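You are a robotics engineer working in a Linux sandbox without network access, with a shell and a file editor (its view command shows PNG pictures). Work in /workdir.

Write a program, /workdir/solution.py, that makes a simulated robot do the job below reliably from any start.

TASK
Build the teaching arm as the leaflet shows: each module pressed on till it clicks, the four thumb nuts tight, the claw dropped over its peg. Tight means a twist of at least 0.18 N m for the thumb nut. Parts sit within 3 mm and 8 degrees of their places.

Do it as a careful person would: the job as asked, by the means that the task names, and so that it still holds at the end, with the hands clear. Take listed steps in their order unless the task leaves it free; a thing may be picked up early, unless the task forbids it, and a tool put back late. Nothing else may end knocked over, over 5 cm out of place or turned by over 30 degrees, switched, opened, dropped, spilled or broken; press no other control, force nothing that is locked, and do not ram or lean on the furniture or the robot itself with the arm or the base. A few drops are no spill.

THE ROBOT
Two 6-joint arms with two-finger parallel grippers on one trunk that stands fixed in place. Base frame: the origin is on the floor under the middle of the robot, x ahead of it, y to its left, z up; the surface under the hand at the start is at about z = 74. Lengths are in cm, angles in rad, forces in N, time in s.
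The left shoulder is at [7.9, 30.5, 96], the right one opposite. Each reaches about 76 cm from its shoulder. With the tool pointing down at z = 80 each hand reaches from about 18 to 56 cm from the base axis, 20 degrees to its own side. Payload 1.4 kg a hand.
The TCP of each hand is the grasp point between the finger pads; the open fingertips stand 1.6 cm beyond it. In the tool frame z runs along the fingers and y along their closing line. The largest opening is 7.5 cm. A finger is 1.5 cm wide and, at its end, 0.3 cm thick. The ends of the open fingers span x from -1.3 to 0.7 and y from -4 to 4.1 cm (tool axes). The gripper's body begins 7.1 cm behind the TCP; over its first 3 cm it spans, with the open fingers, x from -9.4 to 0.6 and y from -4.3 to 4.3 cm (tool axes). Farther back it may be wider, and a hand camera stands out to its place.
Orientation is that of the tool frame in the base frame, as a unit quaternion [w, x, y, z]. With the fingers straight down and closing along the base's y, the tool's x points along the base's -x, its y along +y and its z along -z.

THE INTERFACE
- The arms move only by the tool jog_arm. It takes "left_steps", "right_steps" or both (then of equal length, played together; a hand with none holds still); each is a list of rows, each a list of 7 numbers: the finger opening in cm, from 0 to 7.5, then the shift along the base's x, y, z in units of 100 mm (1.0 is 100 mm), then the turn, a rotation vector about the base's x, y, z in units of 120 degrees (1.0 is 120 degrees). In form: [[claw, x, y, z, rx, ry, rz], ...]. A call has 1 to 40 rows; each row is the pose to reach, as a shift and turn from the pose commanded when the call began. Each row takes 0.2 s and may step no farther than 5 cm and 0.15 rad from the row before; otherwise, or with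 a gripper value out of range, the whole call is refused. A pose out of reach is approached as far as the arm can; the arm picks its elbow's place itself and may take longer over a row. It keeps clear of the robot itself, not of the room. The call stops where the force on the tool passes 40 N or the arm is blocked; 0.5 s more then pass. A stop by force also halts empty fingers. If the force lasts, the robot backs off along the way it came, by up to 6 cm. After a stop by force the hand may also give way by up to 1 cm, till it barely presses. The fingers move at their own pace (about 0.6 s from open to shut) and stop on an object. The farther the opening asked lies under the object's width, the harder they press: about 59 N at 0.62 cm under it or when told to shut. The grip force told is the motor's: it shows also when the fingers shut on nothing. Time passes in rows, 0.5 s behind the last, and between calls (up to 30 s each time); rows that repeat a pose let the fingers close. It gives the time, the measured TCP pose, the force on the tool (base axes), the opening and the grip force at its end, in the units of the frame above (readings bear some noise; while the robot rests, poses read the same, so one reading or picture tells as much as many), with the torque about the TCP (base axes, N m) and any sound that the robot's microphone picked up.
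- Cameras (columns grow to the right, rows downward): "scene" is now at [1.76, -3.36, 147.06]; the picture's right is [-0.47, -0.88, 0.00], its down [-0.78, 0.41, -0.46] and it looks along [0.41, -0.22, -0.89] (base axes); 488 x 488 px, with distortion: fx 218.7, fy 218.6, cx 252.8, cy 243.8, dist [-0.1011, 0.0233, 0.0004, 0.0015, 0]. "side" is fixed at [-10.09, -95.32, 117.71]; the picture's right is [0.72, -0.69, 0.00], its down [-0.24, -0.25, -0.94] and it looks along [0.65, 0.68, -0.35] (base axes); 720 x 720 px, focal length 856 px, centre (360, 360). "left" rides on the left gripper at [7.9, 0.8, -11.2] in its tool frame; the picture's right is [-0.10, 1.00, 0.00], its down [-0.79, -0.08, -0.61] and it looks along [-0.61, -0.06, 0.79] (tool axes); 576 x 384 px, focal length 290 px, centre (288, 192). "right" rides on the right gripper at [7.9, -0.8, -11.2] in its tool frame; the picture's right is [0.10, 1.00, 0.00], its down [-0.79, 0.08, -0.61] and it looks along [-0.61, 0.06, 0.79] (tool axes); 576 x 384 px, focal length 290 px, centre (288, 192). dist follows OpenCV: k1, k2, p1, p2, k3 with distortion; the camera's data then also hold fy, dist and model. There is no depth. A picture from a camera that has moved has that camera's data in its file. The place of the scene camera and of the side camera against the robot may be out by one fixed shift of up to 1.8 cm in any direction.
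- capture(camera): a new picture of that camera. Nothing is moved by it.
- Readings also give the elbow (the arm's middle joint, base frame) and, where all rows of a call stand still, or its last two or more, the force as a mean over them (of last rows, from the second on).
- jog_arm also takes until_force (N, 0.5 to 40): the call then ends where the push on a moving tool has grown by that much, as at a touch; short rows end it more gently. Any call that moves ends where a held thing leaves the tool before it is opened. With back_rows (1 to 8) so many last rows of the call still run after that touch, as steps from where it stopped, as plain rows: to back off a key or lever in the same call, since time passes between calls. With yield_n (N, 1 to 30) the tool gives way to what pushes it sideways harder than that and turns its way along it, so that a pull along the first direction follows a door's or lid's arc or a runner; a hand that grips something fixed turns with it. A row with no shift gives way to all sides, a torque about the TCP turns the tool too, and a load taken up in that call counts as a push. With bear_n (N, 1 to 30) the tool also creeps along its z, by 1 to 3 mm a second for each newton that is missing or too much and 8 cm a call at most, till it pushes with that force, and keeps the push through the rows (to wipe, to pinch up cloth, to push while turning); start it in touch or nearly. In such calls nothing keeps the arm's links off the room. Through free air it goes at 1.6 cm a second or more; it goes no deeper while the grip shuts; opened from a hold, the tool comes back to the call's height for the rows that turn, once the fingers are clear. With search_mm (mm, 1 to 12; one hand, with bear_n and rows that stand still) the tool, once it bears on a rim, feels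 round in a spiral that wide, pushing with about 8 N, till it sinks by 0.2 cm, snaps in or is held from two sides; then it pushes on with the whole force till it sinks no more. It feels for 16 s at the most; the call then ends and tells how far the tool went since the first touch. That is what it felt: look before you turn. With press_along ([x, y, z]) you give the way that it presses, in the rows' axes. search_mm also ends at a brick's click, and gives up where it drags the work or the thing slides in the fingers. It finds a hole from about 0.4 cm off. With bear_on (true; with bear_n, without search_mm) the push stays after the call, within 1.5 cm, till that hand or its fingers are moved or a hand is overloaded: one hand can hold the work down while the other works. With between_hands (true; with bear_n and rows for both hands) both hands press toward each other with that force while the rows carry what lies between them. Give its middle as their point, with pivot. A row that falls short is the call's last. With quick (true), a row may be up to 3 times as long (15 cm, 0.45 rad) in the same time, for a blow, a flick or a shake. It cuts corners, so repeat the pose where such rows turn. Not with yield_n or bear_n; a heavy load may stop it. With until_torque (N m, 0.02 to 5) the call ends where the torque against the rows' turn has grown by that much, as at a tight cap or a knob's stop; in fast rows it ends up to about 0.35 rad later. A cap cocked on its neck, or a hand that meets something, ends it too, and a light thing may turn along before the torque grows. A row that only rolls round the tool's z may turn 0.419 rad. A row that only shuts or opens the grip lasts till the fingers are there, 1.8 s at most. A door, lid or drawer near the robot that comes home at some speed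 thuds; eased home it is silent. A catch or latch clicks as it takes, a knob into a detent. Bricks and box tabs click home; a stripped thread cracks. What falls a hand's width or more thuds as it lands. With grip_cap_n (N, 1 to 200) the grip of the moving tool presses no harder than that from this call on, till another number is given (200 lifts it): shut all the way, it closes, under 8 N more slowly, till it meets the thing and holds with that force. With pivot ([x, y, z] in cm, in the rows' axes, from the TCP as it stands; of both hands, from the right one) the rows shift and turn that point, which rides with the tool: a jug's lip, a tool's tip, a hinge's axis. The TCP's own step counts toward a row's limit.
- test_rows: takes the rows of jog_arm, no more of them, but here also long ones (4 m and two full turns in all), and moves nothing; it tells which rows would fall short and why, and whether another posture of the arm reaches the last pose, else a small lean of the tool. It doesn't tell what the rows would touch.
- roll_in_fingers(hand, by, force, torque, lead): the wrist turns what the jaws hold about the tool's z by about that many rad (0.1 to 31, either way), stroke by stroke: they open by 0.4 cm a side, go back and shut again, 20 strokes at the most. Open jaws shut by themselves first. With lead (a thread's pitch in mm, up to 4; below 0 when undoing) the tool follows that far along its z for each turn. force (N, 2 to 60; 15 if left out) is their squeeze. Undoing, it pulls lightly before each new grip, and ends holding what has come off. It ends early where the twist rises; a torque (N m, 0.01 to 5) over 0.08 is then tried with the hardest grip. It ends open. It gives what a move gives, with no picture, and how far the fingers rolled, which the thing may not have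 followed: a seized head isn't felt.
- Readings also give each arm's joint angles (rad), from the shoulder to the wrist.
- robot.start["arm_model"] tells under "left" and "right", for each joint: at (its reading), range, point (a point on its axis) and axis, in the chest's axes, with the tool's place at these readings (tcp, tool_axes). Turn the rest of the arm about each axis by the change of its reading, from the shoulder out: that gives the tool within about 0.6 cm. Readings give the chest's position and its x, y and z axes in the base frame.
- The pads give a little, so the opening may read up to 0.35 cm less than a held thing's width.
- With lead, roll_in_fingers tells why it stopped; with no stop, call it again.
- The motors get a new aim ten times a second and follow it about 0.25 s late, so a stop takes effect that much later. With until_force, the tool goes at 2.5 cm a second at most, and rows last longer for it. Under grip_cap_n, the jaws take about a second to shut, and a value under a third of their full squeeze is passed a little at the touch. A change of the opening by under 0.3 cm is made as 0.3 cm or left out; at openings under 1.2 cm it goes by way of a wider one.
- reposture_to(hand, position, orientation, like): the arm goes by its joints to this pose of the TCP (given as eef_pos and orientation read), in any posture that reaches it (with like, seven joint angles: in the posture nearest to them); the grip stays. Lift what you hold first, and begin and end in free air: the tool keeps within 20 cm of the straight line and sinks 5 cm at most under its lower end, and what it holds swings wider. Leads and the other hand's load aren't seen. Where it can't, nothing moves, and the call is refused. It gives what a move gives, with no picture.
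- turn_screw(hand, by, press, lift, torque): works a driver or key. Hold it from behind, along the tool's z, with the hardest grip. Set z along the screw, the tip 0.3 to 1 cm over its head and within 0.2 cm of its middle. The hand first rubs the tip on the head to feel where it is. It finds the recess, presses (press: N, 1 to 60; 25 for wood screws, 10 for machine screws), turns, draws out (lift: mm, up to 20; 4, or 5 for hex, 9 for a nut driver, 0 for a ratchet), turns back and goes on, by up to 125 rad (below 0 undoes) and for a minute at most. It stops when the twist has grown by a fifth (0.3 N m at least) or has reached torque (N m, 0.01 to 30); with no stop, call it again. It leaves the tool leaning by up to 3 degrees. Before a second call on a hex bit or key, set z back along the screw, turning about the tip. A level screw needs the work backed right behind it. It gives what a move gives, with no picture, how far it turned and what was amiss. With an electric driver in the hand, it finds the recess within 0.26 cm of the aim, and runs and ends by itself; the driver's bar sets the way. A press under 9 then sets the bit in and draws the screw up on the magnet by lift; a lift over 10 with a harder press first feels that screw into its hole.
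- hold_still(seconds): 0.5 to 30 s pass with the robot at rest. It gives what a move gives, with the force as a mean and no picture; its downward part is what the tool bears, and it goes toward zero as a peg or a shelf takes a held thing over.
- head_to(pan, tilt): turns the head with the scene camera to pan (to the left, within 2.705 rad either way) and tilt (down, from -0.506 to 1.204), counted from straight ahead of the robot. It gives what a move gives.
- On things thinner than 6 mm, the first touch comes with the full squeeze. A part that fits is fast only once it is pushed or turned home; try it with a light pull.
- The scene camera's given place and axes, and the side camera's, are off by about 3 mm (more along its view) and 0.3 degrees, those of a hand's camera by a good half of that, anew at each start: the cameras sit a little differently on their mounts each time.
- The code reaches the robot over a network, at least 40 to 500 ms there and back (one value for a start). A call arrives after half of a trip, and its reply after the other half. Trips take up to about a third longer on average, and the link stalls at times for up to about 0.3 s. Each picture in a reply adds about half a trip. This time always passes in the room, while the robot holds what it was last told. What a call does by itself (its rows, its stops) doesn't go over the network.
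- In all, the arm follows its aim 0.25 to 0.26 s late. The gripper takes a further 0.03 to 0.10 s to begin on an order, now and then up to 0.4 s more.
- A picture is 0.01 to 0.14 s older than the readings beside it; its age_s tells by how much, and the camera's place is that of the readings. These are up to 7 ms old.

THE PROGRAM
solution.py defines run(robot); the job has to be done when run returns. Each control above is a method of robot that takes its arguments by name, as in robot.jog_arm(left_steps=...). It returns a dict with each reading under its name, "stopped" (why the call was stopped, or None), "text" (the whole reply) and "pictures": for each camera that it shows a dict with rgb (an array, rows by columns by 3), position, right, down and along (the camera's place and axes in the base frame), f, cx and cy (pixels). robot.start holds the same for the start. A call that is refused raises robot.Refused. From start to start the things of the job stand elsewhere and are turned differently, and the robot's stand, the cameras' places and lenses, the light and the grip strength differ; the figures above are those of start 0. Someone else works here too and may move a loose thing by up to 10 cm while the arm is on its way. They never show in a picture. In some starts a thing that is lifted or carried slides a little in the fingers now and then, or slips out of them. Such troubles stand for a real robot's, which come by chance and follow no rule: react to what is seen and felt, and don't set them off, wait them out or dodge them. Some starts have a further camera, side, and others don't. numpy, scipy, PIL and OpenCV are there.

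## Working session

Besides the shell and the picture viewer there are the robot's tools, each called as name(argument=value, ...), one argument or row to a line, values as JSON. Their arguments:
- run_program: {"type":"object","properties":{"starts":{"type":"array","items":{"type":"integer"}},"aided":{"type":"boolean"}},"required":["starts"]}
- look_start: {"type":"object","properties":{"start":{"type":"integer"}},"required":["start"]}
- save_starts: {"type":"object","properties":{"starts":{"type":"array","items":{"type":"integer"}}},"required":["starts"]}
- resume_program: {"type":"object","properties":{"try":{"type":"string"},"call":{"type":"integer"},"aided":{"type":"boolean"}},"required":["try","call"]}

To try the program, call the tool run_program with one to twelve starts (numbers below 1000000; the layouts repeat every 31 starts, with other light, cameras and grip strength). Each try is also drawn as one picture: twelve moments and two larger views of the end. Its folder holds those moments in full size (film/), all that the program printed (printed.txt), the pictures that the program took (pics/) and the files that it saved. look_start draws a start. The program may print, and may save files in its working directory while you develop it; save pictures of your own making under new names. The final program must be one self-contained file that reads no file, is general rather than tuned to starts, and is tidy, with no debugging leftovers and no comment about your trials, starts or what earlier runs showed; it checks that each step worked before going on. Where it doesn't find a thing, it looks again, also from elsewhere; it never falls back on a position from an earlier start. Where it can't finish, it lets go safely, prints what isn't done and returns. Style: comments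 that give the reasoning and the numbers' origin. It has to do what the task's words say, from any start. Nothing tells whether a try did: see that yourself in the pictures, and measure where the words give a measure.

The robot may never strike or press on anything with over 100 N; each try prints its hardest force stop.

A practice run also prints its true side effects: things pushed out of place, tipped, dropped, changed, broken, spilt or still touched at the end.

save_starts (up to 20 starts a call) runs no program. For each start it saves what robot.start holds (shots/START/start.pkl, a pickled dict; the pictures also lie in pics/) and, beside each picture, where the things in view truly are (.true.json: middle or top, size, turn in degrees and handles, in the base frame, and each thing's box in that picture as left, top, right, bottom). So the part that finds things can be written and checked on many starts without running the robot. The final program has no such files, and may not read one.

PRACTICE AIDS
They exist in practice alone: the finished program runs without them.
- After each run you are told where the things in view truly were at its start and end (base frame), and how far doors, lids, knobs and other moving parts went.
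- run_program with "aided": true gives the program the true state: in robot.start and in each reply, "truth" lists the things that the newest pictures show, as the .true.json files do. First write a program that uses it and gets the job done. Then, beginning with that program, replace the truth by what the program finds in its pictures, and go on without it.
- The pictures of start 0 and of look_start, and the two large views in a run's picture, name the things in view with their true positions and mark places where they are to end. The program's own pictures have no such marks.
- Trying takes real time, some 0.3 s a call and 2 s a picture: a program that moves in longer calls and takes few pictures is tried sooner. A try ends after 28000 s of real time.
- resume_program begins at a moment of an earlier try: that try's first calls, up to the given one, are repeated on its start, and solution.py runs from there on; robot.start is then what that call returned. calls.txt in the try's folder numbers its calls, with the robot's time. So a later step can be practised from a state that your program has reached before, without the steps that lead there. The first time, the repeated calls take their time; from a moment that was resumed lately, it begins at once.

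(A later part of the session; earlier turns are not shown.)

```bash
cd /workdir; sed -n 420,650p src/h_job.py
```

```text
            arm = min(world.arms, key=lambda arm: np.linalg.norm(arm.foot - spot))
            view = self.view_of(arm, spot, height=height, swing=swing)
            if view:
                world.study(arm, view)
                if world.recover(arm, view, thing):
                    return
        raise Setback(f'the {thing.name} is not to be seen')

    # ---- handling

    def pick(self, part, plan):
        world, arm, grip = self.world, plan.arm, plan.grip
        thing, planned = world[part.name], world[part.name].pose
        standoff = grip.standoff
        self.bring(arm, arm.joints_for(back(planned @ grip.pose, standoff)), plan.opening)
        for far in (True, False):
            view = arm.capture()
            world.confirm(arm, view, world.study(arm, view), thing)
            if far and part.kind == 'disc' and thing.parent is None:
                world.read_peg(arm, view, thing)
            moved = step_between(planned, thing.pose)
            log('  approach', fmt(step_between(arm.tool.pose, thing.pose @ grip.pose)), 'moved', fmt(moved))   #DEV
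            if np.linalg.norm(moved[:3]) > 2 or np.linalg.norm(moved[3:]) > 12 * DEG:
                raise Setback('it lies elsewhere than thought', blame=False)
            if far:
                arm.steer(*(back(thing.pose @ grip.pose, d) for d in (standoff - .8, 2.2)), stride=1.2)
        rows = arm.rows_for(arm.line([back(thing.pose @ grip.pose, d) for d in (1.5, 0)], .8))
        arm.jog(rows + rows[-1:] * 3, [plan.opening] * (len(rows) + 1) + [0, 0])
        log('  gripped', arm.gap, arm.squeeze, arm.force, fmt(step_between(arm.tool.pose, thing.pose @ grip.pose)))   #DEV
        if not grip.hold.width - .43 < arm.gap < grip.width + .27:
            self.world.kalman.loosen(thing, spread6(.5, .1, 2, 8))
            let_go(arm, plan.opening, standoff)
            raise Setback(f'the fingers met something {arm.gap:.1f} cm wide')
        self.squeeze[arm] = arm.squeeze
        if world['stand'].parent is thing:
            world['stand'].attach(None)
        thing.attach(arm.tool)
        arm.held, thing.support, self.grip = thing, 0, grip
        self.square_up(arm, thing, grip)

    def lift(self, arm, rise):
        world, thing = self.world, arm.held
        arm.steer(raised(arm.tool.pose, rise), stride=1.2)
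        world.kalman.loosen(thing, [.04, .01, .04, .1 * DEG, .4 * DEG, .1 * DEG])
        before = thing.local   #DEV
        watch(world, arm)
        log('  lifted', fmt(step_between(before, thing.local)), round(float(thing.support), 2), arm.gap)   #DEV

    def square_up(self, arm, thing, grip):
        """Feeds in that shutting the fingers has centred the part and laid it flat to the pads."""
        kalman, flat_sided = self.world.kalman, grip.hold.closing is not None
        yaw = 6 if flat_sided else 2 if thing.kind == 'disc' else 0
        # A part that is met askew either turns to the pads or stays wedged by its corners.
        if grip.skew and arm.gap < grip.hold.width + .1:
            thing.local = thing.local @ pose(grip.centre, yaw=grip.skew) @ pose(-grip.centre)
        elif grip.skew:
            flat_sided = False
        kalman.loosen(thing, [.05 + .4 * abs(grip.skew), .4, .03, 2 * DEG, .7 * DEG, yaw * DEG],
                      thing.local[:3, :3] @ about(2, grip.heading))
        T, slopes = thing.within(arm.tool)
        lever = T[:3, :3] @ grip.centre
        rows = [(slopes[:3] - cross_matrix(lever) @ slopes[3:])[1]]
        residuals, spread = [-(T[:3, 3] + lever)[1]], [.04]
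        for axis in [UP] + flat_sided * [about(2, grip.heading)[:, 0]]:
            along = T[:3, :3] @ axis
            rows.append(-(cross_matrix(along) @ slopes[3:])[1])
            residuals.append(-along[1])
            spread.append(.4 * DEG)
        kalman.observe(np.array(rows), np.array(residuals), spread)

    def put_down(self, arm, spot, opening):
        """Sets the held part on the table, feeling for it."""
        world, thing = self.world, arm.held
        self.bring(arm, arm.joints_for(raised(spot, 2.5) @ inv(thing.local)))
        watch(world, arm)
        arm.steer(raised(spot, .7) @ inv(thing.local), stride=.7)
        unloaded = arm.force[2]
        for height in (-.1, -.4, -.7, -1.):
            arm.steer(raised(spot, height) @ inv(thing.local), stride=.3, free=False)
            log('  down', height, arm.force, unloaded)   #DEV
            if arm.force[2] > unloaded + 3:
                break
        thing.rest_on(None, thing.shape.on_table(thing.pose), spread6(.3, .03, .2, 3))
        let_go(arm, opening, self.grip.standoff)
        view = arm.capture()
        world.confirm(arm, view, world.study(arm, view), thing)

    def relay(self, part, spot, plan):
        """Takes a part to another spot on the table."""
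        thing = self.world[part.name]
        self.pick(part, plan)
        self.lift(plan.arm, 3.5)
        arrival = spot @ plan.spin @ plan.grip.pose @ thing.local
        self.put_down(plan.arm, thing.shape.on_table(arrival), plan.release)

    def set_aside(self, arm):
        """Puts the held part on a free spot that leaves the hand room, lying as it does now."""
        thing = arm.held
        spots = free_spots(self.world, thing, rest_of(thing.pose))
        grasps = spots @ inv(thing.local)
        rooms = [(*hand_room(self.world, arm, thing, [raised(grasps[k], .4)], self.grip, 2.5, (1.4,)),
                  spots[k]) for k in np.argsort(strain(arm, grasps, 3.5))[:40]]
        opening, _, spot = max(rooms, key=lambda room: min(room[1], .1))
        self.put_down(arm, spot, opening)

    def free_hands(self):
        """After a setback: sets down what a hand still holds, and draws the hands back."""
        world = self.world
        for arm in world.arms:
            thing = arm.held
            if thing:
                arm.jog([arm.aim] * 2)
            if thing and arm.gap < self.grip.hold.width - .6:
                # It has slipped out, and lies somewhere below.
                thing.rest_on(None, thing.shape.on_table(thing.pose), spread6(1, .05, .5, 6))
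                arm.held, thing.found = None, False
            elif thing:
                self.set_aside(arm)
            elif clearance(world, arm, arm.q, arm.gap)[0] < .5:
                let_go(arm, max(arm.opening, min(arm.gap + 1.2, WIDEST)), 4)

    # ---- one part after another

    def height_on(self, part):
        """How high a part stands over its seat; infinite if it is somewhere else."""
        thing = self.world[part.name]
        shift = (inv(self.world[part.host].pose) @ thing.pose)[:3, 3] - part.seat[:3, 3]
        return shift[2] if thing.known and np.linalg.norm(shift[:2]) < .3 else np.inf

    def is_on(self, part):
        return -.5 < self.height_on(part) < (.75 if part.kind == 'nut' else .26)

    def set_on(self, part):
        """Takes a part to its seat, by way of the table where that gives a much better grip."""
        world, thing = self.world, self.world[part.name]
        for _ in range(4):
            if rest_of(thing.pose):
                log('===== righting', part.name, rest_of(thing.pose))   #DEV
                self.relay(part, *plan_righting(world, part, thing.pose, self.whim))
        if rest_of(thing.pose):
            raise Setback('it lies toppled over')
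        engaged = 0 < self.height_on(part) < part.depth - .1
        for _ in range(3):
            target = world[part.host].pose @ part.seat
            plan = plan_move(world, part, thing.pose, target, True, self.whim)
            cost = plan.cost if plan else np.inf
            stopover = cost > 1.6 and not engaged and plan_stopover(
                world, part, thing.pose, target, self.whim)
            if not stopover or stopover[0] + 1.2 > cost:
                break
            _, spot, plan = stopover
            log('===== stopover', part.name, plan.arm.side, round(plan.grip.heading / DEG), round(plan.grip.tilt / DEG), round(plan.grip.skew / DEG), 'cost %.1f -> %.1f' % (cost, stopover[0]), spot[:2, 3])   #DEV
            self.relay(part, spot, plan)
            plan = None
        if not plan:
            raise Setback('no hand can take it to its seat')
        log('=====', part.name, plan.arm.side, round(plan.grip.heading / DEG), round(plan.grip.tilt / DEG), 'cost %.1f' % plan.cost, plan.opening, plan.release)   #DEV
        self.pick(part, plan)
        fitting = Fitting(world, part, plan, engaged)
        if not engaged:
            self.lift(plan.arm, 3.5)
            self.bring(plan.arm, plan.arm.joints_for(fitting.goal(part.depth + 2)))
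        fitting.run()

    def tighten(self, part):
        world = self.world
        swing = plan_swing(world, world[part.name], (world['base'].pose @ part.seat)[:3, 3],
                           Tightening.OPEN, self.last_arm)
        arm = swing.arm
        log('===== strokes', part.name, arm.side, 'tilt', round(swing.grip.tilt / DEG), 'sweep', round((swing.first - swing.last) / DEG), 'secs', round(swing.seconds()))   #DEV
        dump(self, f'j{ROBOT.n}_tig{part.name[-1]}.pkl')   #DEV
        tightening = Tightening(world, part, swing, self.squeeze.get(arm, 55.))
        self.bring(arm, arm.joints_for(back(tightening.at(tightening.heading), 4.5)), Tightening.OPEN)
        tightening.run()

    def fit(self, part):
        """Gets one part on, starting afresh after each setback. Returns whether it is on."""
        thing, self.failures = self.world[part.name], 0
        for attempt in range(14):
            try:
                if attempt:
                    self.free_hands()
                for needed in (self.world['base'], thing):
                    while not needed.known:
                        self.seek(needed)
                if not self.is_on(part):
                    self.set_on(part)
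                if self.is_on(part):
                    if part.kind == 'nut':
                        self.tighten(part)
                    return True
            except (Setback, self.robot.Refused) as setback:
                print(f'{part.name}: {setback}')
                log('SETBACK', part.name, setback, '|', ' '.join(f'{f.name}:{f.lineno}' for f in traceback.extract_tb(setback.__traceback__)))   #DEV
                self.failures += getattr(setback, 'blame', True)
                if self.failures > 4:
                    break
        return False

    def run(self):
        try:
            self.survey()
            self.build()
        except (Setback, self.robot.Refused) as setback:
            print(setback)
        self.finish()

    def build(self):
        for part in PARTS[len(self.done):]:
            dump(self, f'j{ROBOT.n}_{part.name[:3] + part.name[-1]}.pkl')   #DEV
            if not self.fit(part):
                break
            self.done.append(part)

    def finish(self):
        """Lets go of everything, takes the hands clear and says what is not done."""
        for step in (self.free_hands, *(lambda arm=arm: self.park(arm) for arm in self.world.arms)):
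            try:
                step()
            except (Setback, self.robot.Refused) as setback:
                print(setback)
        missing = [part.name for part in PARTS if part not in self.done]
        print('Not done: ' + ', '.join(missing) if missing else 'The teaching arm is built.')
        log('END', missing)   #DEV
```

```bash
cd /workdir; cat src/g_plan.py
```

```text
# ---------------------------------------------------------------- keeping clear

def finger_points():
    sections = np.array(FINGER_SECTIONS)[::-1]
    points = []
    for z in (1.65, 1.1, .5, -.2, -1, -1.9, -2.9, -4, -5, -6, -7.1):
        x0, x1, thickness = (np.interp(z, sections[:, 0], sections[:, k]) for k in (1, 2, 3))
        count = int(np.ceil((x1 - x0) / (.7 - .12 * z))) + 1
        points += [(x, y, z) for x in np.linspace(x0, x1, count) for y in (0, thickness)]
    return np.array(points)


FINGER_POINTS = finger_points()
# Balls (x, y, z, radius) around the gripper's body, the wrist, the camera and its strut.
HAND_BALLS = np.array([(x, y, -8.8, 1.8) for x in (-7.8, -4.4, -1.) for y in (-2.8, 0, 2.8)]
                      + [(-4.4, 0, z, 3.8) for z in (-11.5, -15, -19)]
                      + [(x, 0, -13., 1.2) for x in (1, 3.5)]
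                      + [(x, y, z, 1.75) for x, z in ((6.3, -13.3), (8.2, -12.3)) for y in (-1, 1)])
PLATFORM = Shape([box(ANY, (-12, 15.5), 90., (82, 92))])       # what the arms are bolted to


def clearance(world, arm, qs, opening, ignore=(), floor=TABLE_Z):
    """The free space around the arm and its load at each set of joint angles, less a margin."""
    qs = np.atleast_2d(qs)
    local = np.vstack([(FINGER_POINTS + [0, opening / 2, 0]) * [1, side, 1] for side in SIDES]
                      + [HAND_BALLS[:, :3]])
    radii = np.r_[np.zeros(2 * len(FINGER_POINTS)), HAND_BALLS[:, 3]]
    radii = radii + .04 * np.linalg.norm(local - [0, 0, 1.], axis=1)
    if arm.held:
        skin = move(arm.held.local, arm.held.shape.skin()[0][::4])
        local, radii = np.vstack([local, skin]), np.r_[radii, np.full(len(skin), .1)]
    points = move_each(arm.true_pose(qs) @ arm.tool.local, local)
    joints = arm.skeleton(arm.bent(qs))[1]
    links = np.array([[1, 0, 0], [.5, .5, 0], [.25, .75, 0], [0, 1, 0], [0, 0, 1]]) @ joints[:, 2:]
    points, radii = np.concatenate([points, links], 1), np.r_[radii, np.full(5, 6.)]
    free = points[..., 2] - floor
    obstacles = [(t.shape, t.pose) for t in world.known(ignore) if t is not arm.held]
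    for shape, T in obstacles + [(PLATFORM, np.eye(4))]:
        inside = (points - T[:3, 3]) @ T[:3, :3]
        near = np.maximum(shape.low - inside, inside - shape.high).max(-1) < radii + 4
        if near.any():
            free[near] = np.minimum(free[near], shape.distance(inside[near]))
    return np.minimum((free - radii).min(1), 4)


def lifted(arm, q, level):
    """Joint angles with the tool raised to this level, drawn in where the reach needs it."""
    T = arm.true_pose(q)
    inward = unit((arm.foot - T[:3, 3]) * [1, 1, 0])
    shifts = np.outer(np.arange(0, 25, 1.5), inward) + UP * max(0, level - T[2, 3])
    options = arm.joints_for(pose(shifts) @ T @ arm.tool.local)
    return options[np.argmax(arm.room(options) > min(.08, arm.room(q) - .01))]


def travel(world, arm, goal, opening=None):
    """Moves to joint angles by the lowest of a few routes that keeps well clear of everything."""
    opening = arm.opening if opening is None else opening
    width = arm.gap if arm.held else max(opening, arm.gap)
    if not np.isfinite(goal).all():
        raise Setback('the arm cannot reach that far')
    heights = arm.true_pose([arm.q, goal])[:, 2, 3]
    routes = [[arm.q, goal]] + [[arm.q, lifted(arm, arm.q, level), lifted(arm, goal, level), goal]
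                                for level in heights.min() + np.array([3, 6, 9, 13, 17, 22, 28])]
    best = None
    for route in routes:
        if not np.isfinite(route).all():
            continue
        path = np.array([route[0]] + [q for a, b in zip(route, route[1:])
                                      for q in arm.between(a, b, 1.2)])
        # Loose parts may have been moved unseen, so the way also stays above the tallest.
        free = clearance(world, arm, path, width, floor=TABLE_Z + 4.5)
        hops = np.linalg.norm(np.diff(arm.true_pose(path)[:, :3, 3], axis=0), axis=1)
        run = np.r_[0, np.cumsum(hops)]
        # The ends may be tight, but the way has to open out from them.
        wanted = np.minimum(2.5, np.minimum(free[0] + .15 * run, free[-1] + .15 * (run[-1] - run)))
        shortfall = (wanted - free).max()
        if best is None or shortfall < best[0] - .1:
            best = shortfall, path, free
        if shortfall < .3:
            break
    shortfall, path, free = best
    if free.min() < min(0, free[0], free[-1]) - .1:
        raise Setback('there is no clear way')
    # The arm trails its aim and cuts corners, so it goes slowly where there is little room.
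    rows, k = [], 0
    while k < len(path) - 1:
        k = min(k + int(np.clip(free[max(0, k - 3):k + 5].min(), 1, 3.5)), len(path) - 1)
        rows.append(path[k])
    arm.jog(rows + rows[-1:], opening)
    # At rest in free air the command lies within a few millimetres of the reading.
    reading = arm.forward(arm.q)
    limit = spread6(.4, .4, 1.5, 1.5)
    lag = np.clip(step_between(reading, arm.forward(arm.aim)), -limit, limit)
    arm.aim = arm.inverse(nudged(reading, lag))
    arm.drag = np.clip(4 * (goal - path[max(0, len(path) - 5)]), -arm.STICTION, arm.STICTION)
    arm.offset = arm.aim - arm.q - arm.drag


def vantage(world, arm, spot, height=23., swing=0.):
    """Joint angles that show the hand camera a spot, a little short of where the fingers hide it.

    The tool is that high above the table and heads away from the shoulder, turned by swing.
    """
    way = (spot - arm.foot)[:2]
    for rise, tilt in itertools.product((0, 6), (0, 10, 20, 30, -10, -20, 40)):
        R = tool_axes(np.arctan2(way[1], way[0]) + swing, tilt * DEG)
        eye, sight = R @ arm.camera.local[:3, 3], R @ about(1, -28 * DEG) @ UP
        length = (TABLE_Z + height + rise + eye[2] - spot[2]) / -sight[2]
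        q = arm.joints_for(pose(spot - length * sight - eye, R))
        if arm.room(q) > .1 and clearance(world, arm, q, WIDEST)[0] > 2:
            return q
    return None


# ---------------------------------------------------------------- choosing grips

PAD = np.array([-.4, 0, .9])        # the middle of a fingertip's pad, in the tool frame
FIRST_TURN = -50 * DEG              # what a nut is turned by before it is let go

# The closing direction in degrees (None: any), the place and width between the pads, the least
# height of the fingertips, the best height of the pads and the top of the faces that they press,
# all in the part's frame; last, what speaks against the hold.
Hold = collections.namedtuple('Hold', 'closing x y width floor best top cost', defaults=[0.])
# Who takes a part how, how it is turned on arrival, and how far the fingers open at each end.
Plan = collections.namedtuple('Plan', 'cost arm grip spin opening release')


class Part:
    """How a part goes on: onto what, where, how deep it slides in, and how it can be held."""

    def __init__(self, name, host, place, depth, clicks, holds):
        self.name, self.host, self.seat, self.depth = name, host, pose(place), depth
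        self.kind, self.clicks = name.rstrip(' 1234'), clicks
        self.holds = [Hold(*hold) for hold in holds]


# In the leaflet's order. A depth is the height of the wall, peg or stud that the part goes over.
PARTS = [
    Part('board', 'base', (6.79, 3.02, 1.4), .5, True,
         [(0, 0, 0, 5.6, .65, 0, 1.35), (90, 0, 0, 4., .65, 0, 1.35, .4)]),
    Part('battery', 'base', (6.79, -3.79, 1.4), .5, False,
         [(0, 0, 0, 5.6, .7, 0, 1.8), (90, 0, 0, 3., .7, 0, 1.8, .4)]),
    Part('servo', 'base', (-4.21, 0, 1.4), .5, True,
         [(0, 0, 0, 4., .9, 2.2, 3.5), (90, 0, 0, 2., .9, 2.2, 3.5, .4)]),
    Part('radio', 'board', (1.39, 0, 1.7), .64, True,
         [(0, 0, 0, 1.4, .3, 0, 1.9), (90, 0, 0, 2.4, .3, 0, 1.9, .4)]),
    *[Part(f'spacer {n + 1}', 'base', (x, y, 1.4), 5., False, [(None, 0, 0, 1.4, 1., 2.6, 3.8)])
      for n, (x, y) in enumerate(STUDS)],
    # On its stand the fingertips can reach below the deck; on the table they have to touch that.
    Part('deck', 'base', (-4.2, 0, 5.2), 1.2, False,
         [hold for floor, cost in ((-.6, 0), (0, .5)) for hold in
          [(90, 0, 0, 5.2, floor, 0, .54, cost)] + [(0, x, y, 2.2, floor, 0, .54, cost + .4)
                                                    for x in (-4.5, 4.5) for y in (-3.8, 3.8)]]),
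    *[Part(f'nut {n + 1}', 'base', (x, y, 5.8), .58, False, [(None, 0, 0, 2.5, .25, 0, 1.2)])
      for n, (x, y) in enumerate(STUDS)],
    Part('disc', 'servo', (0, 0, 4.42), .82, True, [(None, 0, 0, 5.2, .25, 0, 1.3)]),
    Part('shoulder', 'disc', (0, 0, 1.3), .88, True,
         [(0, 0, 0, 4.2, .5, 1.8, 3.35), (90, 0, 0, 2.85, .5, 2.1, 3., .4)]),
    Part('upper', 'shoulder', (0, 0, 3.4), .88, True,
         [(0, 0, 0, 3., .3, 1., 5.75), (90, 0, 0, 3., .5, 2.5, 5.75)]),
    Part('elbow', 'upper', (0, 0, 5.8), .88, True,
         [(0, 0, 0, 3.2, .4, 1.5, 2.65), (90, 0, 0, 2.45, .4, 1.7, 2.3, .4)]),
    Part('forearm', 'elbow', (0, 0, 2.7), .88, True,
         [(90, .3, 0, 2.4, .25, 0, 1.75), (0, 0, 0, 1.36, 1.8, 0, 2.6, .4)]),
    Part('head', 'forearm', (0, 0, 1.75), .88, True,
         [(90, 0, 0, 2.6, .3, 1.3, 2.35), (0, .24, 0, 2.7, .4, 1.6, 2.2, .4)]),
    Part('claw', 'forearm', (7.5, 0, .45), .88, False,
         [(90, -.2, 0, 3.35, .3, 0, 2.), (0, 0, 0, 3., 1.25, 0, 2., .4)]),
]


class Grip:
    """One way to hold a part: the tool's pose in the part's frame, and the hold that it uses.

    The pads come to the hold's faces turned by skew, and find the part that much wider. They sit
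    high enough for the hand to clear the table in each of the given ways for the part to lie.
    """

    TIPS = np.array([[-.9, 0, 1.65], [.4, 0, 1.65]])

    def __init__(self, shape, hold, heading, tilt, skew=0., rests=(0,)):
        self.shape, self.hold, self.heading, self.tilt, self.skew = shape, hold, heading, tilt, skew
        R = tool_axes(heading + skew, tilt)
        self.centre = np.array([hold.x, hold.y, (hold.floor + hold.top) / 2])
        for rest in rests:
            up = RESTS[rest][2]
            ground, top = shape.extent(up)
            floor, best, top = ((ground + .25, self.centre @ up, top - .1) if rest
                                else (hold.floor, hold.best, hold.top))
            tips = ((self.TIPS - PAD) @ (up @ R)).min()
            # Tilted far, the hand has to take hold higher up to keep its camera off the table.
            camera = ((HAND_BALLS[:, :3] - PAD) @ (up @ R) - HAND_BALLS[:, 3]).min()
            height = max(best, floor - tips, min(ground + .9 - camera, top - .75 - tips))
            self.centre += up * (height - self.centre @ up)
        self.pose, self.width = pose(self.centre - R @ PAD, R), hold.width
        if skew:
            skin = shape.skin()[0] - self.centre
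            near = (skin[:, 2] > tips) & (np.linalg.norm(skin[:, :2], axis=1) < hold.width / 2 + 1)
            self.width = max(hold.width, 2 * abs(skin[near] @ R[:, 1]).max() + .1)
        # The more the tool is tilted, the flatter the camera sees a joint and the more a push slides.
        slants = np.arctan2(*-(RESTS[list(rests), 2] @ R)[:, [0, 2]].T)
        self.cost = 2.5 * ((slants - 10 * DEG) ** 2).max() + hold.cost + 6 * abs(skew)

    @property
    def standoff(self):
        """How far the tool has to draw back for its fingertips to be 2 cm clear of the part."""
        distances = np.arange(4.5, 12, .5)
        tips = move(self.pose, np.outer(1.65 - distances, UP))
        return distances[np.argmax(self.shape.distance(tips) > 2)]


def back(T, distance):
    """A tool's pose drawn back along its fingers."""
    return T @ pose(-UP * distance)


@functools.cache
def grips_of(part, fitting):
    """The grips for fitting a part, or those for merely moving it, which may be rougher."""
    grips = []
    for hold, tilt in itertools.product(part.holds, [*range(-20, 51, 5), 53, 55, 57]):
        round_hold = hold.closing is None
        rough = tilt > 50 and not (fitting or round_hold or part.kind == 'deck')
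        grips += [Grip(SHAPES[part.kind], hold, heading * DEG, tilt * DEG, skew * DEG)
                  for heading in (range(0, 360, 15) if round_hold
                                  else (hold.closing + 90, hold.closing + 270))
                  for skew in (range(-36, 37, 9) if rough else [0])]
    costs = np.array([grip.cost for grip in grips]) * (1 if fitting else .3)
    return grips, np.array([grip.pose for grip in grips]), costs


@functools.cache
def toppled_grips(part, rests):
    """The grips that serve both of two ways to lie: closing level, and tilted 55 degrees at most."""
    ups, grips = RESTS[list(rests), 2], []
    for hold, heading, tilt in itertools.product(part.holds, range(0, 360, 90), range(-180, 180, 5)):
        R = tool_axes(heading * DEG, tilt * DEG)
        if ((hold.closing is None or (heading - hold.closing) % 180)
                and abs(ups @ R[:, 1]).max() < .1 and (ups @ R[:, 2]).max() < -.57):
            grips.append(Grip(SHAPES[part.kind], hold, heading * DEG, tilt * DEG, rests=rests))
    return (grips, np.array([grip.pose for grip in grips]).reshape(-1, 4, 4),
            .3 * np.array([grip.cost for grip in grips]))


def strain(arm, poses, rise):
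    """How awkward it is to go straight up by rise from these tool poses; inf if impossible."""
    qs = np.array([arm.joints_for(raised(poses, height)) for height in (-.5, rise)])
    room = arm.room(qs).min(0)
    cost = (np.maximum(.3 - room, 0) * 6) ** 2 + .3 * np.nan_to_num(qs[0, ..., 4:] ** 2).sum(-1)
    return np.where(room > .05, cost, np.inf)


def hand_room(world, arm, thing, poses, grip, rise, spares):
    """The widest of these extra openings with which the hand has room, and how much it has."""
    poses = [*poses, *(back(poses[-1], d) for d in (1.5, 3, 5)),
             *(raised(poses[0], h) for h in (rise / 2, rise))]
    qs = arm.joints_for(np.array(poses))
    if not np.isfinite(qs).all():
        return None, -1
    for spare in spares:
        opening = min(grip.width + spare, WIDEST)
        free = clearance(world, arm, qs, opening, ignore=[thing],
                         floor=TABLE_Z - .3 * (grip.hold.floor == 0)).min()
        if free > .05:
            break
    return opening, free


def plan_move(world, part, source, target, fitting, whim):
    """The easiest arm and grip for taking a part from one pose to another: a Plan, or None.

    whim(n) gives random costs, so that a fresh attempt does not repeat a grip that failed.
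    """
    thing, rests = world[part.name], (rest_of(source), rest_of(target))
    grips, poses, costs = toppled_grips(part, rests) if any(rests) else grips_of(part, fitting)
    rise = part.depth + 2 if fitting else 2.5
    ends = pose(yaw=np.array([0, FIRST_TURN] if fitting and part.kind == 'nut' else [0.]))
    # A part that is round all over may arrive turned any way.
    any_way = part.kind in ('nut', 'spacer') and not rests[1]
    spins = pose(yaw=np.arange(0, 360, 15 if any_way else 360) * DEG)
    options = []
    for arm in world.arms:
        cost = strain(arm, source @ poses, 3.5) + costs + whim(len(grips))
        able = np.flatnonzero(np.isfinite(cost))
        for spin in spins if len(able) else []:
            there = strain(arm, (target @ spin @ ends)[:, None] @ poses[able], rise).mean(0)
            options += [(c, arm, grips[k], spin) for c, k in zip(cost[able] + there, able)
                        if np.isfinite(c)]
    best, checked = None, {}
    for cost, arm, grip, spin in sorted(options, key=lambda option: option[0])[:400]:
        if best and cost > best.cost:
            break
        if (arm, grip) not in checked:
            checked[arm, grip] = hand_room(world, arm, thing, [source @ grip.pose], grip, 3.5,
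                                           (2.4, 1.6, 1.1))
        opening, free = checked[arm, grip]
        if free < 0:
            continue
        release, free_there = hand_room(world, arm, thing, target @ spin @ ends @ grip.pose, grip,
                                        rise, (1.4, .9))
        cost += .6 * (2.4 + grip.width - opening) + 3 * max(0, .2 - min(free, free_there))
        if free_there > 0 and (not best or cost < best.cost):
            best = Plan(cost, arm, grip, spin, opening, release)
    return best


def free_spots(world, thing, rest=0):
    """Poses of a thing that lies in this way on bare table, before and beside the base."""
    shape, y = thing.shape, world['base'].pose[1, 3]
    places = np.array([(x, y + dy, TABLE_Z) for x in range(33, 58, 4) for dy in range(-32, 33, 4)])
    free = np.min([t.shape.distance(move(inv(t.pose), places + UP))
                   for t in world.known(but=[thing])], 0)
    places = places[free > shape.radius + 2] + UP * np.ptp(shape.extent(RESTS[rest][2])) / 2
    turns = about(2, np.arange(0, 360, 30) * DEG) @ RESTS[rest]
    return pose(places[:, None], turns).reshape(-1, 4, 4) @ pose(-shape.middle)


def rough_costs(world, grips, spots, end=None, rise=3.5):
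    """For each spot the least cost of having a part there, and at the pose end in the same grip."""
    (_, poses, costs), least = grips, np.full(len(spots), np.inf)
    for arm in world.arms:
        cost = costs if end is None else costs + strain(arm, end @ poses, rise)
        best = [k for k in np.argsort(cost)[:14] if np.isfinite(cost[k])]
        if best and len(spots):
            through = strain(arm, spots[:, None] @ poses[best], 3.5) + cost[best]
            least = np.minimum(least, through.min(1))
    return least


def plan_stopover(world, part, source, target, whim):
    """A spot on the table by way of which a part reaches its seat with ease.

    The hand takes a new grip there, or the other hand takes over. Returns the cost of the second
    move, the spot and the plan of the first move, or None.
    """
    spots = free_spots(world, world[part.name])
    total = (.5 * rough_costs(world, grips_of(part, False), spots, source) + whim(len(spots))
             + rough_costs(world, grips_of(part, True), spots, target, part.depth + 2))
    found = []
    for k in np.argsort(total)[:60:3]:
        first = np.isfinite(total[k]) and plan_move(world, part, source, spots[k], False, whim)
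        second = first and plan_move(world, part, spots[k], target, True, whim)
        if second:
            found.append((second.cost + .2 * first.cost, spots[k], first))
        if len(found) == 3:
            break
    return min(found, key=lambda option: option[0], default=None)


def plan_righting(world, part, source, whim):
    """The spot and plan for tipping a toppled part a quarter turn nearer to upright.

    The hand comes tilted one way and leaves tilted the other. Where the part points the wrong way
    for that, the plan only lays it down turned round.
    """
    rest = rest_of(source)
    for new in [*(range(1, 5) if rest == 5 else [0]), rest]:
        spots = free_spots(world, world[part.name], new)
        total = rough_costs(world, toppled_grips(part, (rest, new)), spots, source)
        if 0 < new < 5:
            total += rough_costs(world, toppled_grips(part, (new, 0)), spots)
        for k in np.argsort(total + whim(len(spots)))[:45:3]:
            plan = np.isfinite(total[k]) and plan_move(world, part, source, spots[k], False, whim)
            if plan:
                return spots[k], plan
    raise Setback('no hand can stand it up')


class Swing:
    """How a hand swings about a nut's axis: clockwise from the first heading to the last.

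    Upright, the hand reaches only the near studs; the farther it is tilted, the wider the circle
    that the wrist has to go round.
    """

    HOLD = Hold(None, 0, 0, 2.5, .35, 0, 0)         # with the fingertips well above the deck

    def __init__(self, arm, tilt):
        self.arm, self.grip = arm, Grip(SHAPES['nut'], self.HOLD, 0, tilt)
        # The lagging joints cut that circle by about 2 mm at this many radians a row.
        self.stride = 18.5 * DEG * min(1, np.sqrt(.25 / np.sin(tilt)))
        self.first = self.last = 0.

    def at(self, place, heading):
        return pose(place, yaw=heading) @ self.grip.pose

    def lay_out(self, world, nut, place, opening, crook):
        """Finds the widest range with room for the hand and the elbow crooked at least so far."""
        way = place - self.arm.foot
        headings = np.arctan2(way[1], way[0]) + np.arange(100, -101, -5) * DEG
        qs = self.arm.joints_for(self.at(place, headings))
        able = (self.arm.room(qs) > .08) & (self.arm.crook(qs) > crook)
        if able.sum() > 6:
            able[able] = clearance(world, self.arm, qs[able], opening, ignore=[nut]) > 0
        runs = [list(run) for ok, run in itertools.groupby(range(len(able)), able.item) if ok]
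        self.first, self.last = headings[max(runs, key=len, default=[0])][[0, -1]]
        return self.first - self.last > 29 * DEG

    def seconds(self):
        """The time for seven turns; each stroke takes 3.5 s more for the fingers and a picture."""
        sweep = self.first - self.last
        return 14 * np.pi / sweep * (.4 * sweep / self.stride + 3.5)


def plan_swing(world, nut, place, opening, last_arm):
    """The swing that runs a nut down soonest, with a bent elbow and little tilt if it can."""
    for crook in (Arm.STRETCHED + .05, .35, 0):
        swings = [Swing(arm, tilt * DEG) for arm in world.arms for tilt in range(5, 56, 5)]
        swings = [swing for swing in swings if swing.lay_out(world, nut, place, opening, crook)]
        if swings:
            return min(swings, key=lambda swing: swing.seconds() + 150 * swing.grip.tilt ** 2
                       + 12 * (swing.arm is not last_arm))
    raise Setback('no hand has room to turn it')
```

```bash
cd /workdir; cat src/f_world.py
```

```text
# ---------------------------------------------------------------- finding and following things

TRAY_SLOTS = {f'{kind} {n + 1}': pose((7.5 - 5 * n, y, TRAY_TOP))
              for kind, y in (('spacer', 2.8), ('nut', -2.8)) for n in range(4)}
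# Large and many-coloured things are sought first, so that small ones can't be seen in them.
SOUGHT = ['base', 'leaflet', 'tray', 'deck', 'board', 'battery', 'radio', 'disc', 'forearm',
          'upper', 'claw', 'shoulder', 'servo', 'elbow', 'head']
PLATEAUS = {'tray': TRAY_TOP, 'stand': STAND_TOP, 'base': BASE_TOP, 'deck': .55}
# The kit is laid out with its x to the robot's right, give or take 45 degrees.
LAID_OUT = about(2, np.arange(-145, -30, 11) * DEG)
UPRIGHT = about(2, np.arange(0, 360, 12) * DEG)
TOPPLED = np.concatenate([UPRIGHT @ rest for rest in RESTS[1:]])
HALF_TURN = pose(yaw=np.pi)
FLAT_STEPS = [0, 1, 5]          # the ways in which a thing can move on a level surface
# The leaflet is found by its foot, with a strip of table before it.
LEAFLET_FOOT = Shape(Shape([box(WHITE, (0, 9), 41.5, (-.2, 0))]).placed(
    pose(R=about(1, -LEAFLET_SLOPE))) + [box(TABLE, (-2.5, 0), 41.5, (0, .1))])
# The share of a thing's expected edges that shows when it is where it is thought to be is
# about 0.8, and under 0.4 when it is not.
SURE, ASTRAY = .6, .45


def best_pose(evidence, shape, poses, spread, rounds=5, views=1):
    """The best of the poses in the given pictures, bettered by ever smaller random steps.

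    spread gives the steps' axes and sizes, a row for each. Returns a merit (1: the whole shape
    shows in its own colours, in that many views at least) and the pose.
    """
    def score(poses, thinning=1):
        return sum(np.array(e.score(shape, poses, thinning)) for e in evidence)

    if len(poses) > 100:
        rough = np.concatenate([score(poses[i:i + 500], 5)[0] for i in range(0, len(poses), 500)])
        poses = poses[np.argsort(-rough)[:100]]
    chance, middle = np.random.default_rng(0), pose(shape.middle)
    for size in .65 ** np.arange(rounds + 1):
        scores = score(poses)
        best, (gain, shown, whole) = poses[scores[0].argmax()], scores[:, scores[0].argmax()]
        steps = size * chance.normal(size=(40, len(spread))) @ spread
        steps[0] = 0
        poses = np.array([nudged(best @ middle, step) for step in steps]) @ inv(middle)
    return gain / 3 / max(shown, .8 * views * whole / len(evidence)), best


class World:
    """The arms and the things on the table, kept up to date from hand-camera pictures."""

    def __init__(self, robot):
        self.kalman = Filter()
        self.arms = [Arm(robot, side, self.kalman) for side in ('right', 'left')]
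        self.things = {name: Thing(self.kalman, name)
                       for name in SOUGHT + ['stand'] + list(TRAY_SLOTS)}
        for name, slot in TRAY_SLOTS.items():
            self[name].rest_on(self['tray'], slot, spread6(.04, .02, .5, 0))
        self['stand'].rest_on(self['deck'], pose(-UP * STAND_TOP), spread6(.05, 0, 0, 1))

    def __getitem__(self, name):
        return self.things[name]

    def known(self, but=()):
        return [t for t in self.things.values() if t.known and t not in but]

    def family(self, thing):
        """The thing and all that stands on it."""
        return [t for t in self.things.values()
                if t is thing or t.found and thing in t.chain() and t.name != 'stand']

    def ground(self, places):
        """The height of the level surface under each place."""
        level = np.full(len(places), TABLE_Z)
        for thing in self.known():
            if thing.name in PLATEAUS:
                inside = (abs(move(inv(thing.pose), places)[:, :2]) < thing.shape.high[:2]).all(1)
                level[inside] = np.maximum(level[inside], thing.pose[2, 3] + PLATEAUS[thing.name])
        return level

    # ---- following

    def study(self, arm, view):
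        """Updates all from a picture; returns how well it bears out each thing that it shows."""
        things = [t for t in self.known() if t.name not in ('leaflet', 'stand')]
        supports = {}
        while True:
            others = self.known(but=things)
            step, drop, edges = fit_edges(self.kalman, view, arm.camera, things, lambda: [
                (t.shape, t.pose) for t in others] + arm.hand_items())
            clear = {t: e.support() for t, e in edges.items() if e.trust.sum() > 8}
            supports.update(clear)
            astray = [t for t in clear if clear[t] < ASTRAY]
            if not astray:
                self.kalman.settle(drop)
                self.edges = edges; snap(self, arm, view, supports)     #DEV
                return supports
            self.kalman.shift(-step)
            things = [t for t in things if t not in astray]

    def shown(self, thing, supports):
        return max(supports.get(t, 0) for t in self.family(thing))

    def confirm(self, arm, view, supports, thing):
        """Makes sure that the picture shows the thing, and what it stands on, where they are."""
        for doubted in dict.fromkeys([thing.chain()[-1], thing]):
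            if self.shown(doubted, supports) < SURE:
                if not self.recover(arm, view, doubted):
                    doubted.found = False
                    raise Setback(f'the {doubted.name} is not where it was')
                supports = self.study(arm, view)
        for stray, support in supports.items():
            near = np.linalg.norm(stray.pose[:3, 3] - arm.tool.pose[:3, 3]) < 25
            if support < .25 and near and stray.parent is None and stray is not thing:
                self.find(arm, view, stray)

    def follow_held(self, arm, view):
        """As study, allowing that the thing in the hand has slid along the pads."""
        thing, before = arm.held, self.kalman.save()
        supports = self.study(arm, view)
        if supports.get(thing, 0) < max(SURE, .88 * thing.support):
            steady = self.kalman.save()
            self.kalman.restore(before)
            slide = np.array([.4, .03, .4, DEG, 10 * DEG, DEG])
            self.kalman.loosen(thing, slide)
            slid = self.study(arm, view)
            if slid.get(thing, 0) < ASTRAY and self.relock(arm, view, thing, 2 * slide):
                slid = self.study(arm, view)
            if slid.get(thing, 0) > max(SURE - .05, supports.get(thing, 0) + .04):
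                log('   SLID', fmt(step_between(before[1][self.kalman.members.index(thing)]['local'], thing.local)), supports.get(thing), slid[thing])   #DEV
                supports = slid
            else:
                self.kalman.restore(steady)
        thing.support = supports.get(thing, 0)
        return supports

    # ---- searching

    def evidence(self, arm, view, but=()):
        return Evidence(view, arm.camera.pose,
                        [(t.shape, t.pose) for t in self.known(but)] + arm.hand_items())

    def whole_shape(self, thing):
        family = self.family(thing)
        if len(family) == 1:
            return thing.shape
        return Shape([solid for t in family for solid in t.shape.placed(inv(thing.pose) @ t.pose)])

    def may_lie_at(self, spots):
        """Whether spots are within an arm's 76 cm, and not at the leaflet with its white margin."""
        reach = np.min([np.linalg.norm((spots - arm.foot)[:, :2], axis=1) for arm in self.arms], 0)
        free = (reach < 77) & (spots[:, 0] > 20)
        if self['leaflet'].known:
            x, y, _ = move(inv(self['leaflet'].pose), spots).T
            free &= (x < 0) | (abs(y) > 23)
        return free

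    def search(self, thing, evidence, turns, levels):
        """Where the thing shows best when lying on one of the levels, and how convincingly."""
        shape = self.whole_shape(thing)
        cell = .3 + .06 * shape.radius
        poses, spots_at = [], {}
        for R, level in itertools.product(turns, levels):
            height = round(level + np.ptp(shape.extent(R[2])) / 2, 2)
            if (level, height) not in spots_at:
                spots = np.unique((evidence.spots(shape, height)[:, :2] / cell).round(), axis=0)
                spots = np.c_[spots * cell, np.full(len(spots), height)]
                keep = self.may_lie_at(spots)
                if thing.name not in PLATEAUS:
                    keep &= abs(self.ground(spots) - level) < .1
                spots_at[level, height] = spots[keep]
            poses.append(pose(spots_at[level, height] - R @ shape.middle, R))
        poses = np.concatenate(poses)
        if not len(poses):
            return 0, None
        return best_pose([evidence], shape, poses, np.diag(spread6(.6 * cell, 0, 0, 6))[FLAT_STEPS])

    def recover(self, arm, view, thing):
        """Looks for a thing near its last place, then all over the picture."""
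        return (self.relock(arm, view, thing, spread6(1, .3 if thing.parent else 0, 0, 8))
                or self.find(arm, view, thing))

    def relock(self, arm, view, thing, spread):
        """Catches a thing that is a little farther off than its edges can be followed."""
        saved, shape = self.kalman.save(), self.whole_shape(thing)
        axes = thing.parent.pose[:3, :3] if thing.parent else np.eye(3)
        steps = np.diag(np.hypot(spread, spread6(0, .3, 0, 0))) @ np.kron(np.eye(2), axes.T)
        poses = np.array([nudged(thing.pose, step)
                          for step in np.random.default_rng(0).normal(size=(400, 6)) @ steps])
        _, T = best_pose([self.evidence(arm, view, self.family(thing))], shape, poses, steps / 2)
        seen = inv(arm.camera.pose) @ T
        self.kalman.loosen(thing, spread)
        if thing is not arm.held:
            self.kalman.loosen(arm, .1 * np.array(arm.ERROR_SPREAD))
        thing.found = True
        thing.insist(arm.camera, seen, [.2, .2, .6] + [4 * DEG] * 3)
        return self.accept(arm, view, thing, saved)

    def find(self, arm, view, thing):
        """Searches the whole picture for a thing that has been moved or has fallen."""
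        saved, last = self.kalman.save(), thing.pose
        thing.found = False
        evidence = self.evidence(arm, view)
        levels = [TABLE_Z] + [t.pose[2, 3] + PLATEAUS[t.name] for t in self.known()
                              if t.name in PLATEAUS and thing.name not in ('base', 'tray')]
        if thing.name == 'deck':
            levels = [TABLE_Z, TABLE_Z + STAND_TOP]
        finds = [self.search(thing, evidence, UPRIGHT, levels)]
        if thing.name not in PLATEAUS:
            merit, T = self.search(thing, evidence, TOPPLED, levels)
            finds.append((merit - .08, T))
        for merit, T in sorted(finds, key=lambda find: -find[0]):
            log('   find', thing.name, round(float(merit), 2), T is not None and (T[:3, 3].round(1), round(lean_of(T) / DEG)))   #DEV
            if merit < .2:
                break
            # Most parts look the same after half a turn: take the lesser turn then.
            shape = self.whole_shape(thing)
            turned = T @ pose(shape.middle) @ HALF_TURN @ pose(-shape.middle)
            gains = evidence.score(shape, np.array([T, turned]))[0]
            if gains[1] > .93 * gains[0] and (turned[:3, :3] * last[:3, :3]).sum() > (
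                    T[:3, :3] * last[:3, :3]).sum():
                T = turned
            level = lean_of(T) < .1 and thing.name != 'deck'
            thing.rest_on(None, T, spread6(1, .05, .5, 6) if level else spread6(1, .4, 5, 6))
            if self.accept(arm, view, thing, saved):
                return True
        self.kalman.restore(saved)
        return False

    def accept(self, arm, view, thing, saved):
        """Keeps a guess at a thing's place if the picture's edges bear it out."""
        support = self.shown(thing, self.study(arm, view))
        log('   guess', thing.name, round(float(support), 2), thing.pose[:3, 3], round(yaw_of(thing.pose) / DEG))   #DEV
        if support < SURE:
            self.kalman.restore(saved)
        return support >= SURE

    def read_peg(self, arm, view, disc):
        """Only its small peg shows how the round disc is turned, so that takes a near picture."""
        poses = disc.pose @ pose(yaw=np.arange(-90, 90, 4) * DEG)
        evidence = self.evidence(arm, view, but=[disc])
        T = poses[evidence.score(DISC_TOP, poses)[0].argmax()]
        if T[1, 0] > 0:
            T = T @ HALF_TURN
        log('   peg', round(yaw_of(disc.pose) / DEG), round(yaw_of(T) / DEG))   #DEV
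        if abs(step_between(disc.pose, T)[5]) > 6 * DEG:
            disc.rest_on(None, T, spread6(.2, .05, .5, 5))
            self.study(arm, view)

    # ---- the first look round

    @staticmethod
    def take_tint(arm, views):
        """Takes the table's colour from the pictures' top rows, which show little else."""
        tint = np.median(np.vstack([view.features[:100:3, ::3] for view in views]), (0, 1))
        arm.table_tint = arm.table_tint + tint
        for view in views:
            view.features -= tint

    def sight_base(self, arm, view):
        arm.recall(view)
        base = self['base']
        return self.search(base, self.evidence(arm, view, but=[base]), LAID_OUT, [TABLE_Z])

    def survey(self, shots):
        """Finds every thing from pictures (arm, view) of the whole table."""
        base, lying = self['base'], spread6(1, .02, .1, 6)
        # The base's known shape first tells each arm how far off its readings are.
        for arm in self.arms:
            views = [view for owner, view in shots if owner is arm]
            self.take_tint(arm, views)
            finds = [self.sight_base(arm, view) for view in views]
            order = np.argsort([-merit for merit, _ in finds])
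            merit, T = finds[order[0]]
            log('base merits', arm.side, np.array([m for m, _ in finds]))   #DEV
            if merit > .15:
                arm.recall(views[order[0]])
                seen = inv(arm.camera.pose) @ T
                if not base.known:
                    base.rest_on(None, T, spread6(10, .02, .1, 60))
                base.insist(arm.camera, seen, [.6, .6, 2.] + [6 * DEG] * 3)
                for k in order:
                    arm.recall(views[k])
                    self.study(arm, views[k])
        evidence = []
        for arm, view in shots:
            arm.recall(view)
            evidence.append(self.evidence(arm, view))
        for name in SOUGHT[1:]:
            thing = self[name]
            if name == 'leaflet':
                # It stands behind the base, facing the robot.
                poses = np.array([pose(base.pose[:3, 3] + [x, y, 0], yaw=yaw * DEG)
                                  for x in range(10, 34, 2) for y in range(-15, 16, 3)
                                  for yaw in (-8, 0, 8)])
                finds = [(1, best_pose(evidence, LEAFLET_FOOT, poses,
                                       np.diag(lying)[FLAT_STEPS])[1])]
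            else:
                level = TABLE_Z + (STAND_TOP if name == 'deck' else 0)
                finds = [self.search(thing, e, LAID_OUT, [level]) for e in evidence]
                # A look-alike seldom shows at the same spot from elsewhere.
                finds = [best_pose(evidence, self.whole_shape(thing), T[None],
                                   np.diag(lying)[FLAT_STEPS] / 2, rounds=2, views=2)
                         for merit, T in finds if merit > .2]
            merit, T = max(finds, key=lambda find: find[0], default=(0, None))
            thing.merit = round(float(merit), 2)   #DEV
            if merit > 0:
                before = self.known()
                thing.rest_on(None, T, lying)
                for e in evidence:
                    e.explain([(t.shape, t.pose) for t in self.known(but=before)])
        for arm, view in shots:
            arm.recall(view)
            for thing, support in self.study(arm, view).items():
                thing.support = max(thing.support, support)
        log('survey', {n: (getattr(self[n], 'merit', 0), round(float(self[n].support), 2)) for n in SOUGHT})   #DEV
        for name in SOUGHT[2:]:
            self[name].found &= self[name].support > ASTRAY
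```

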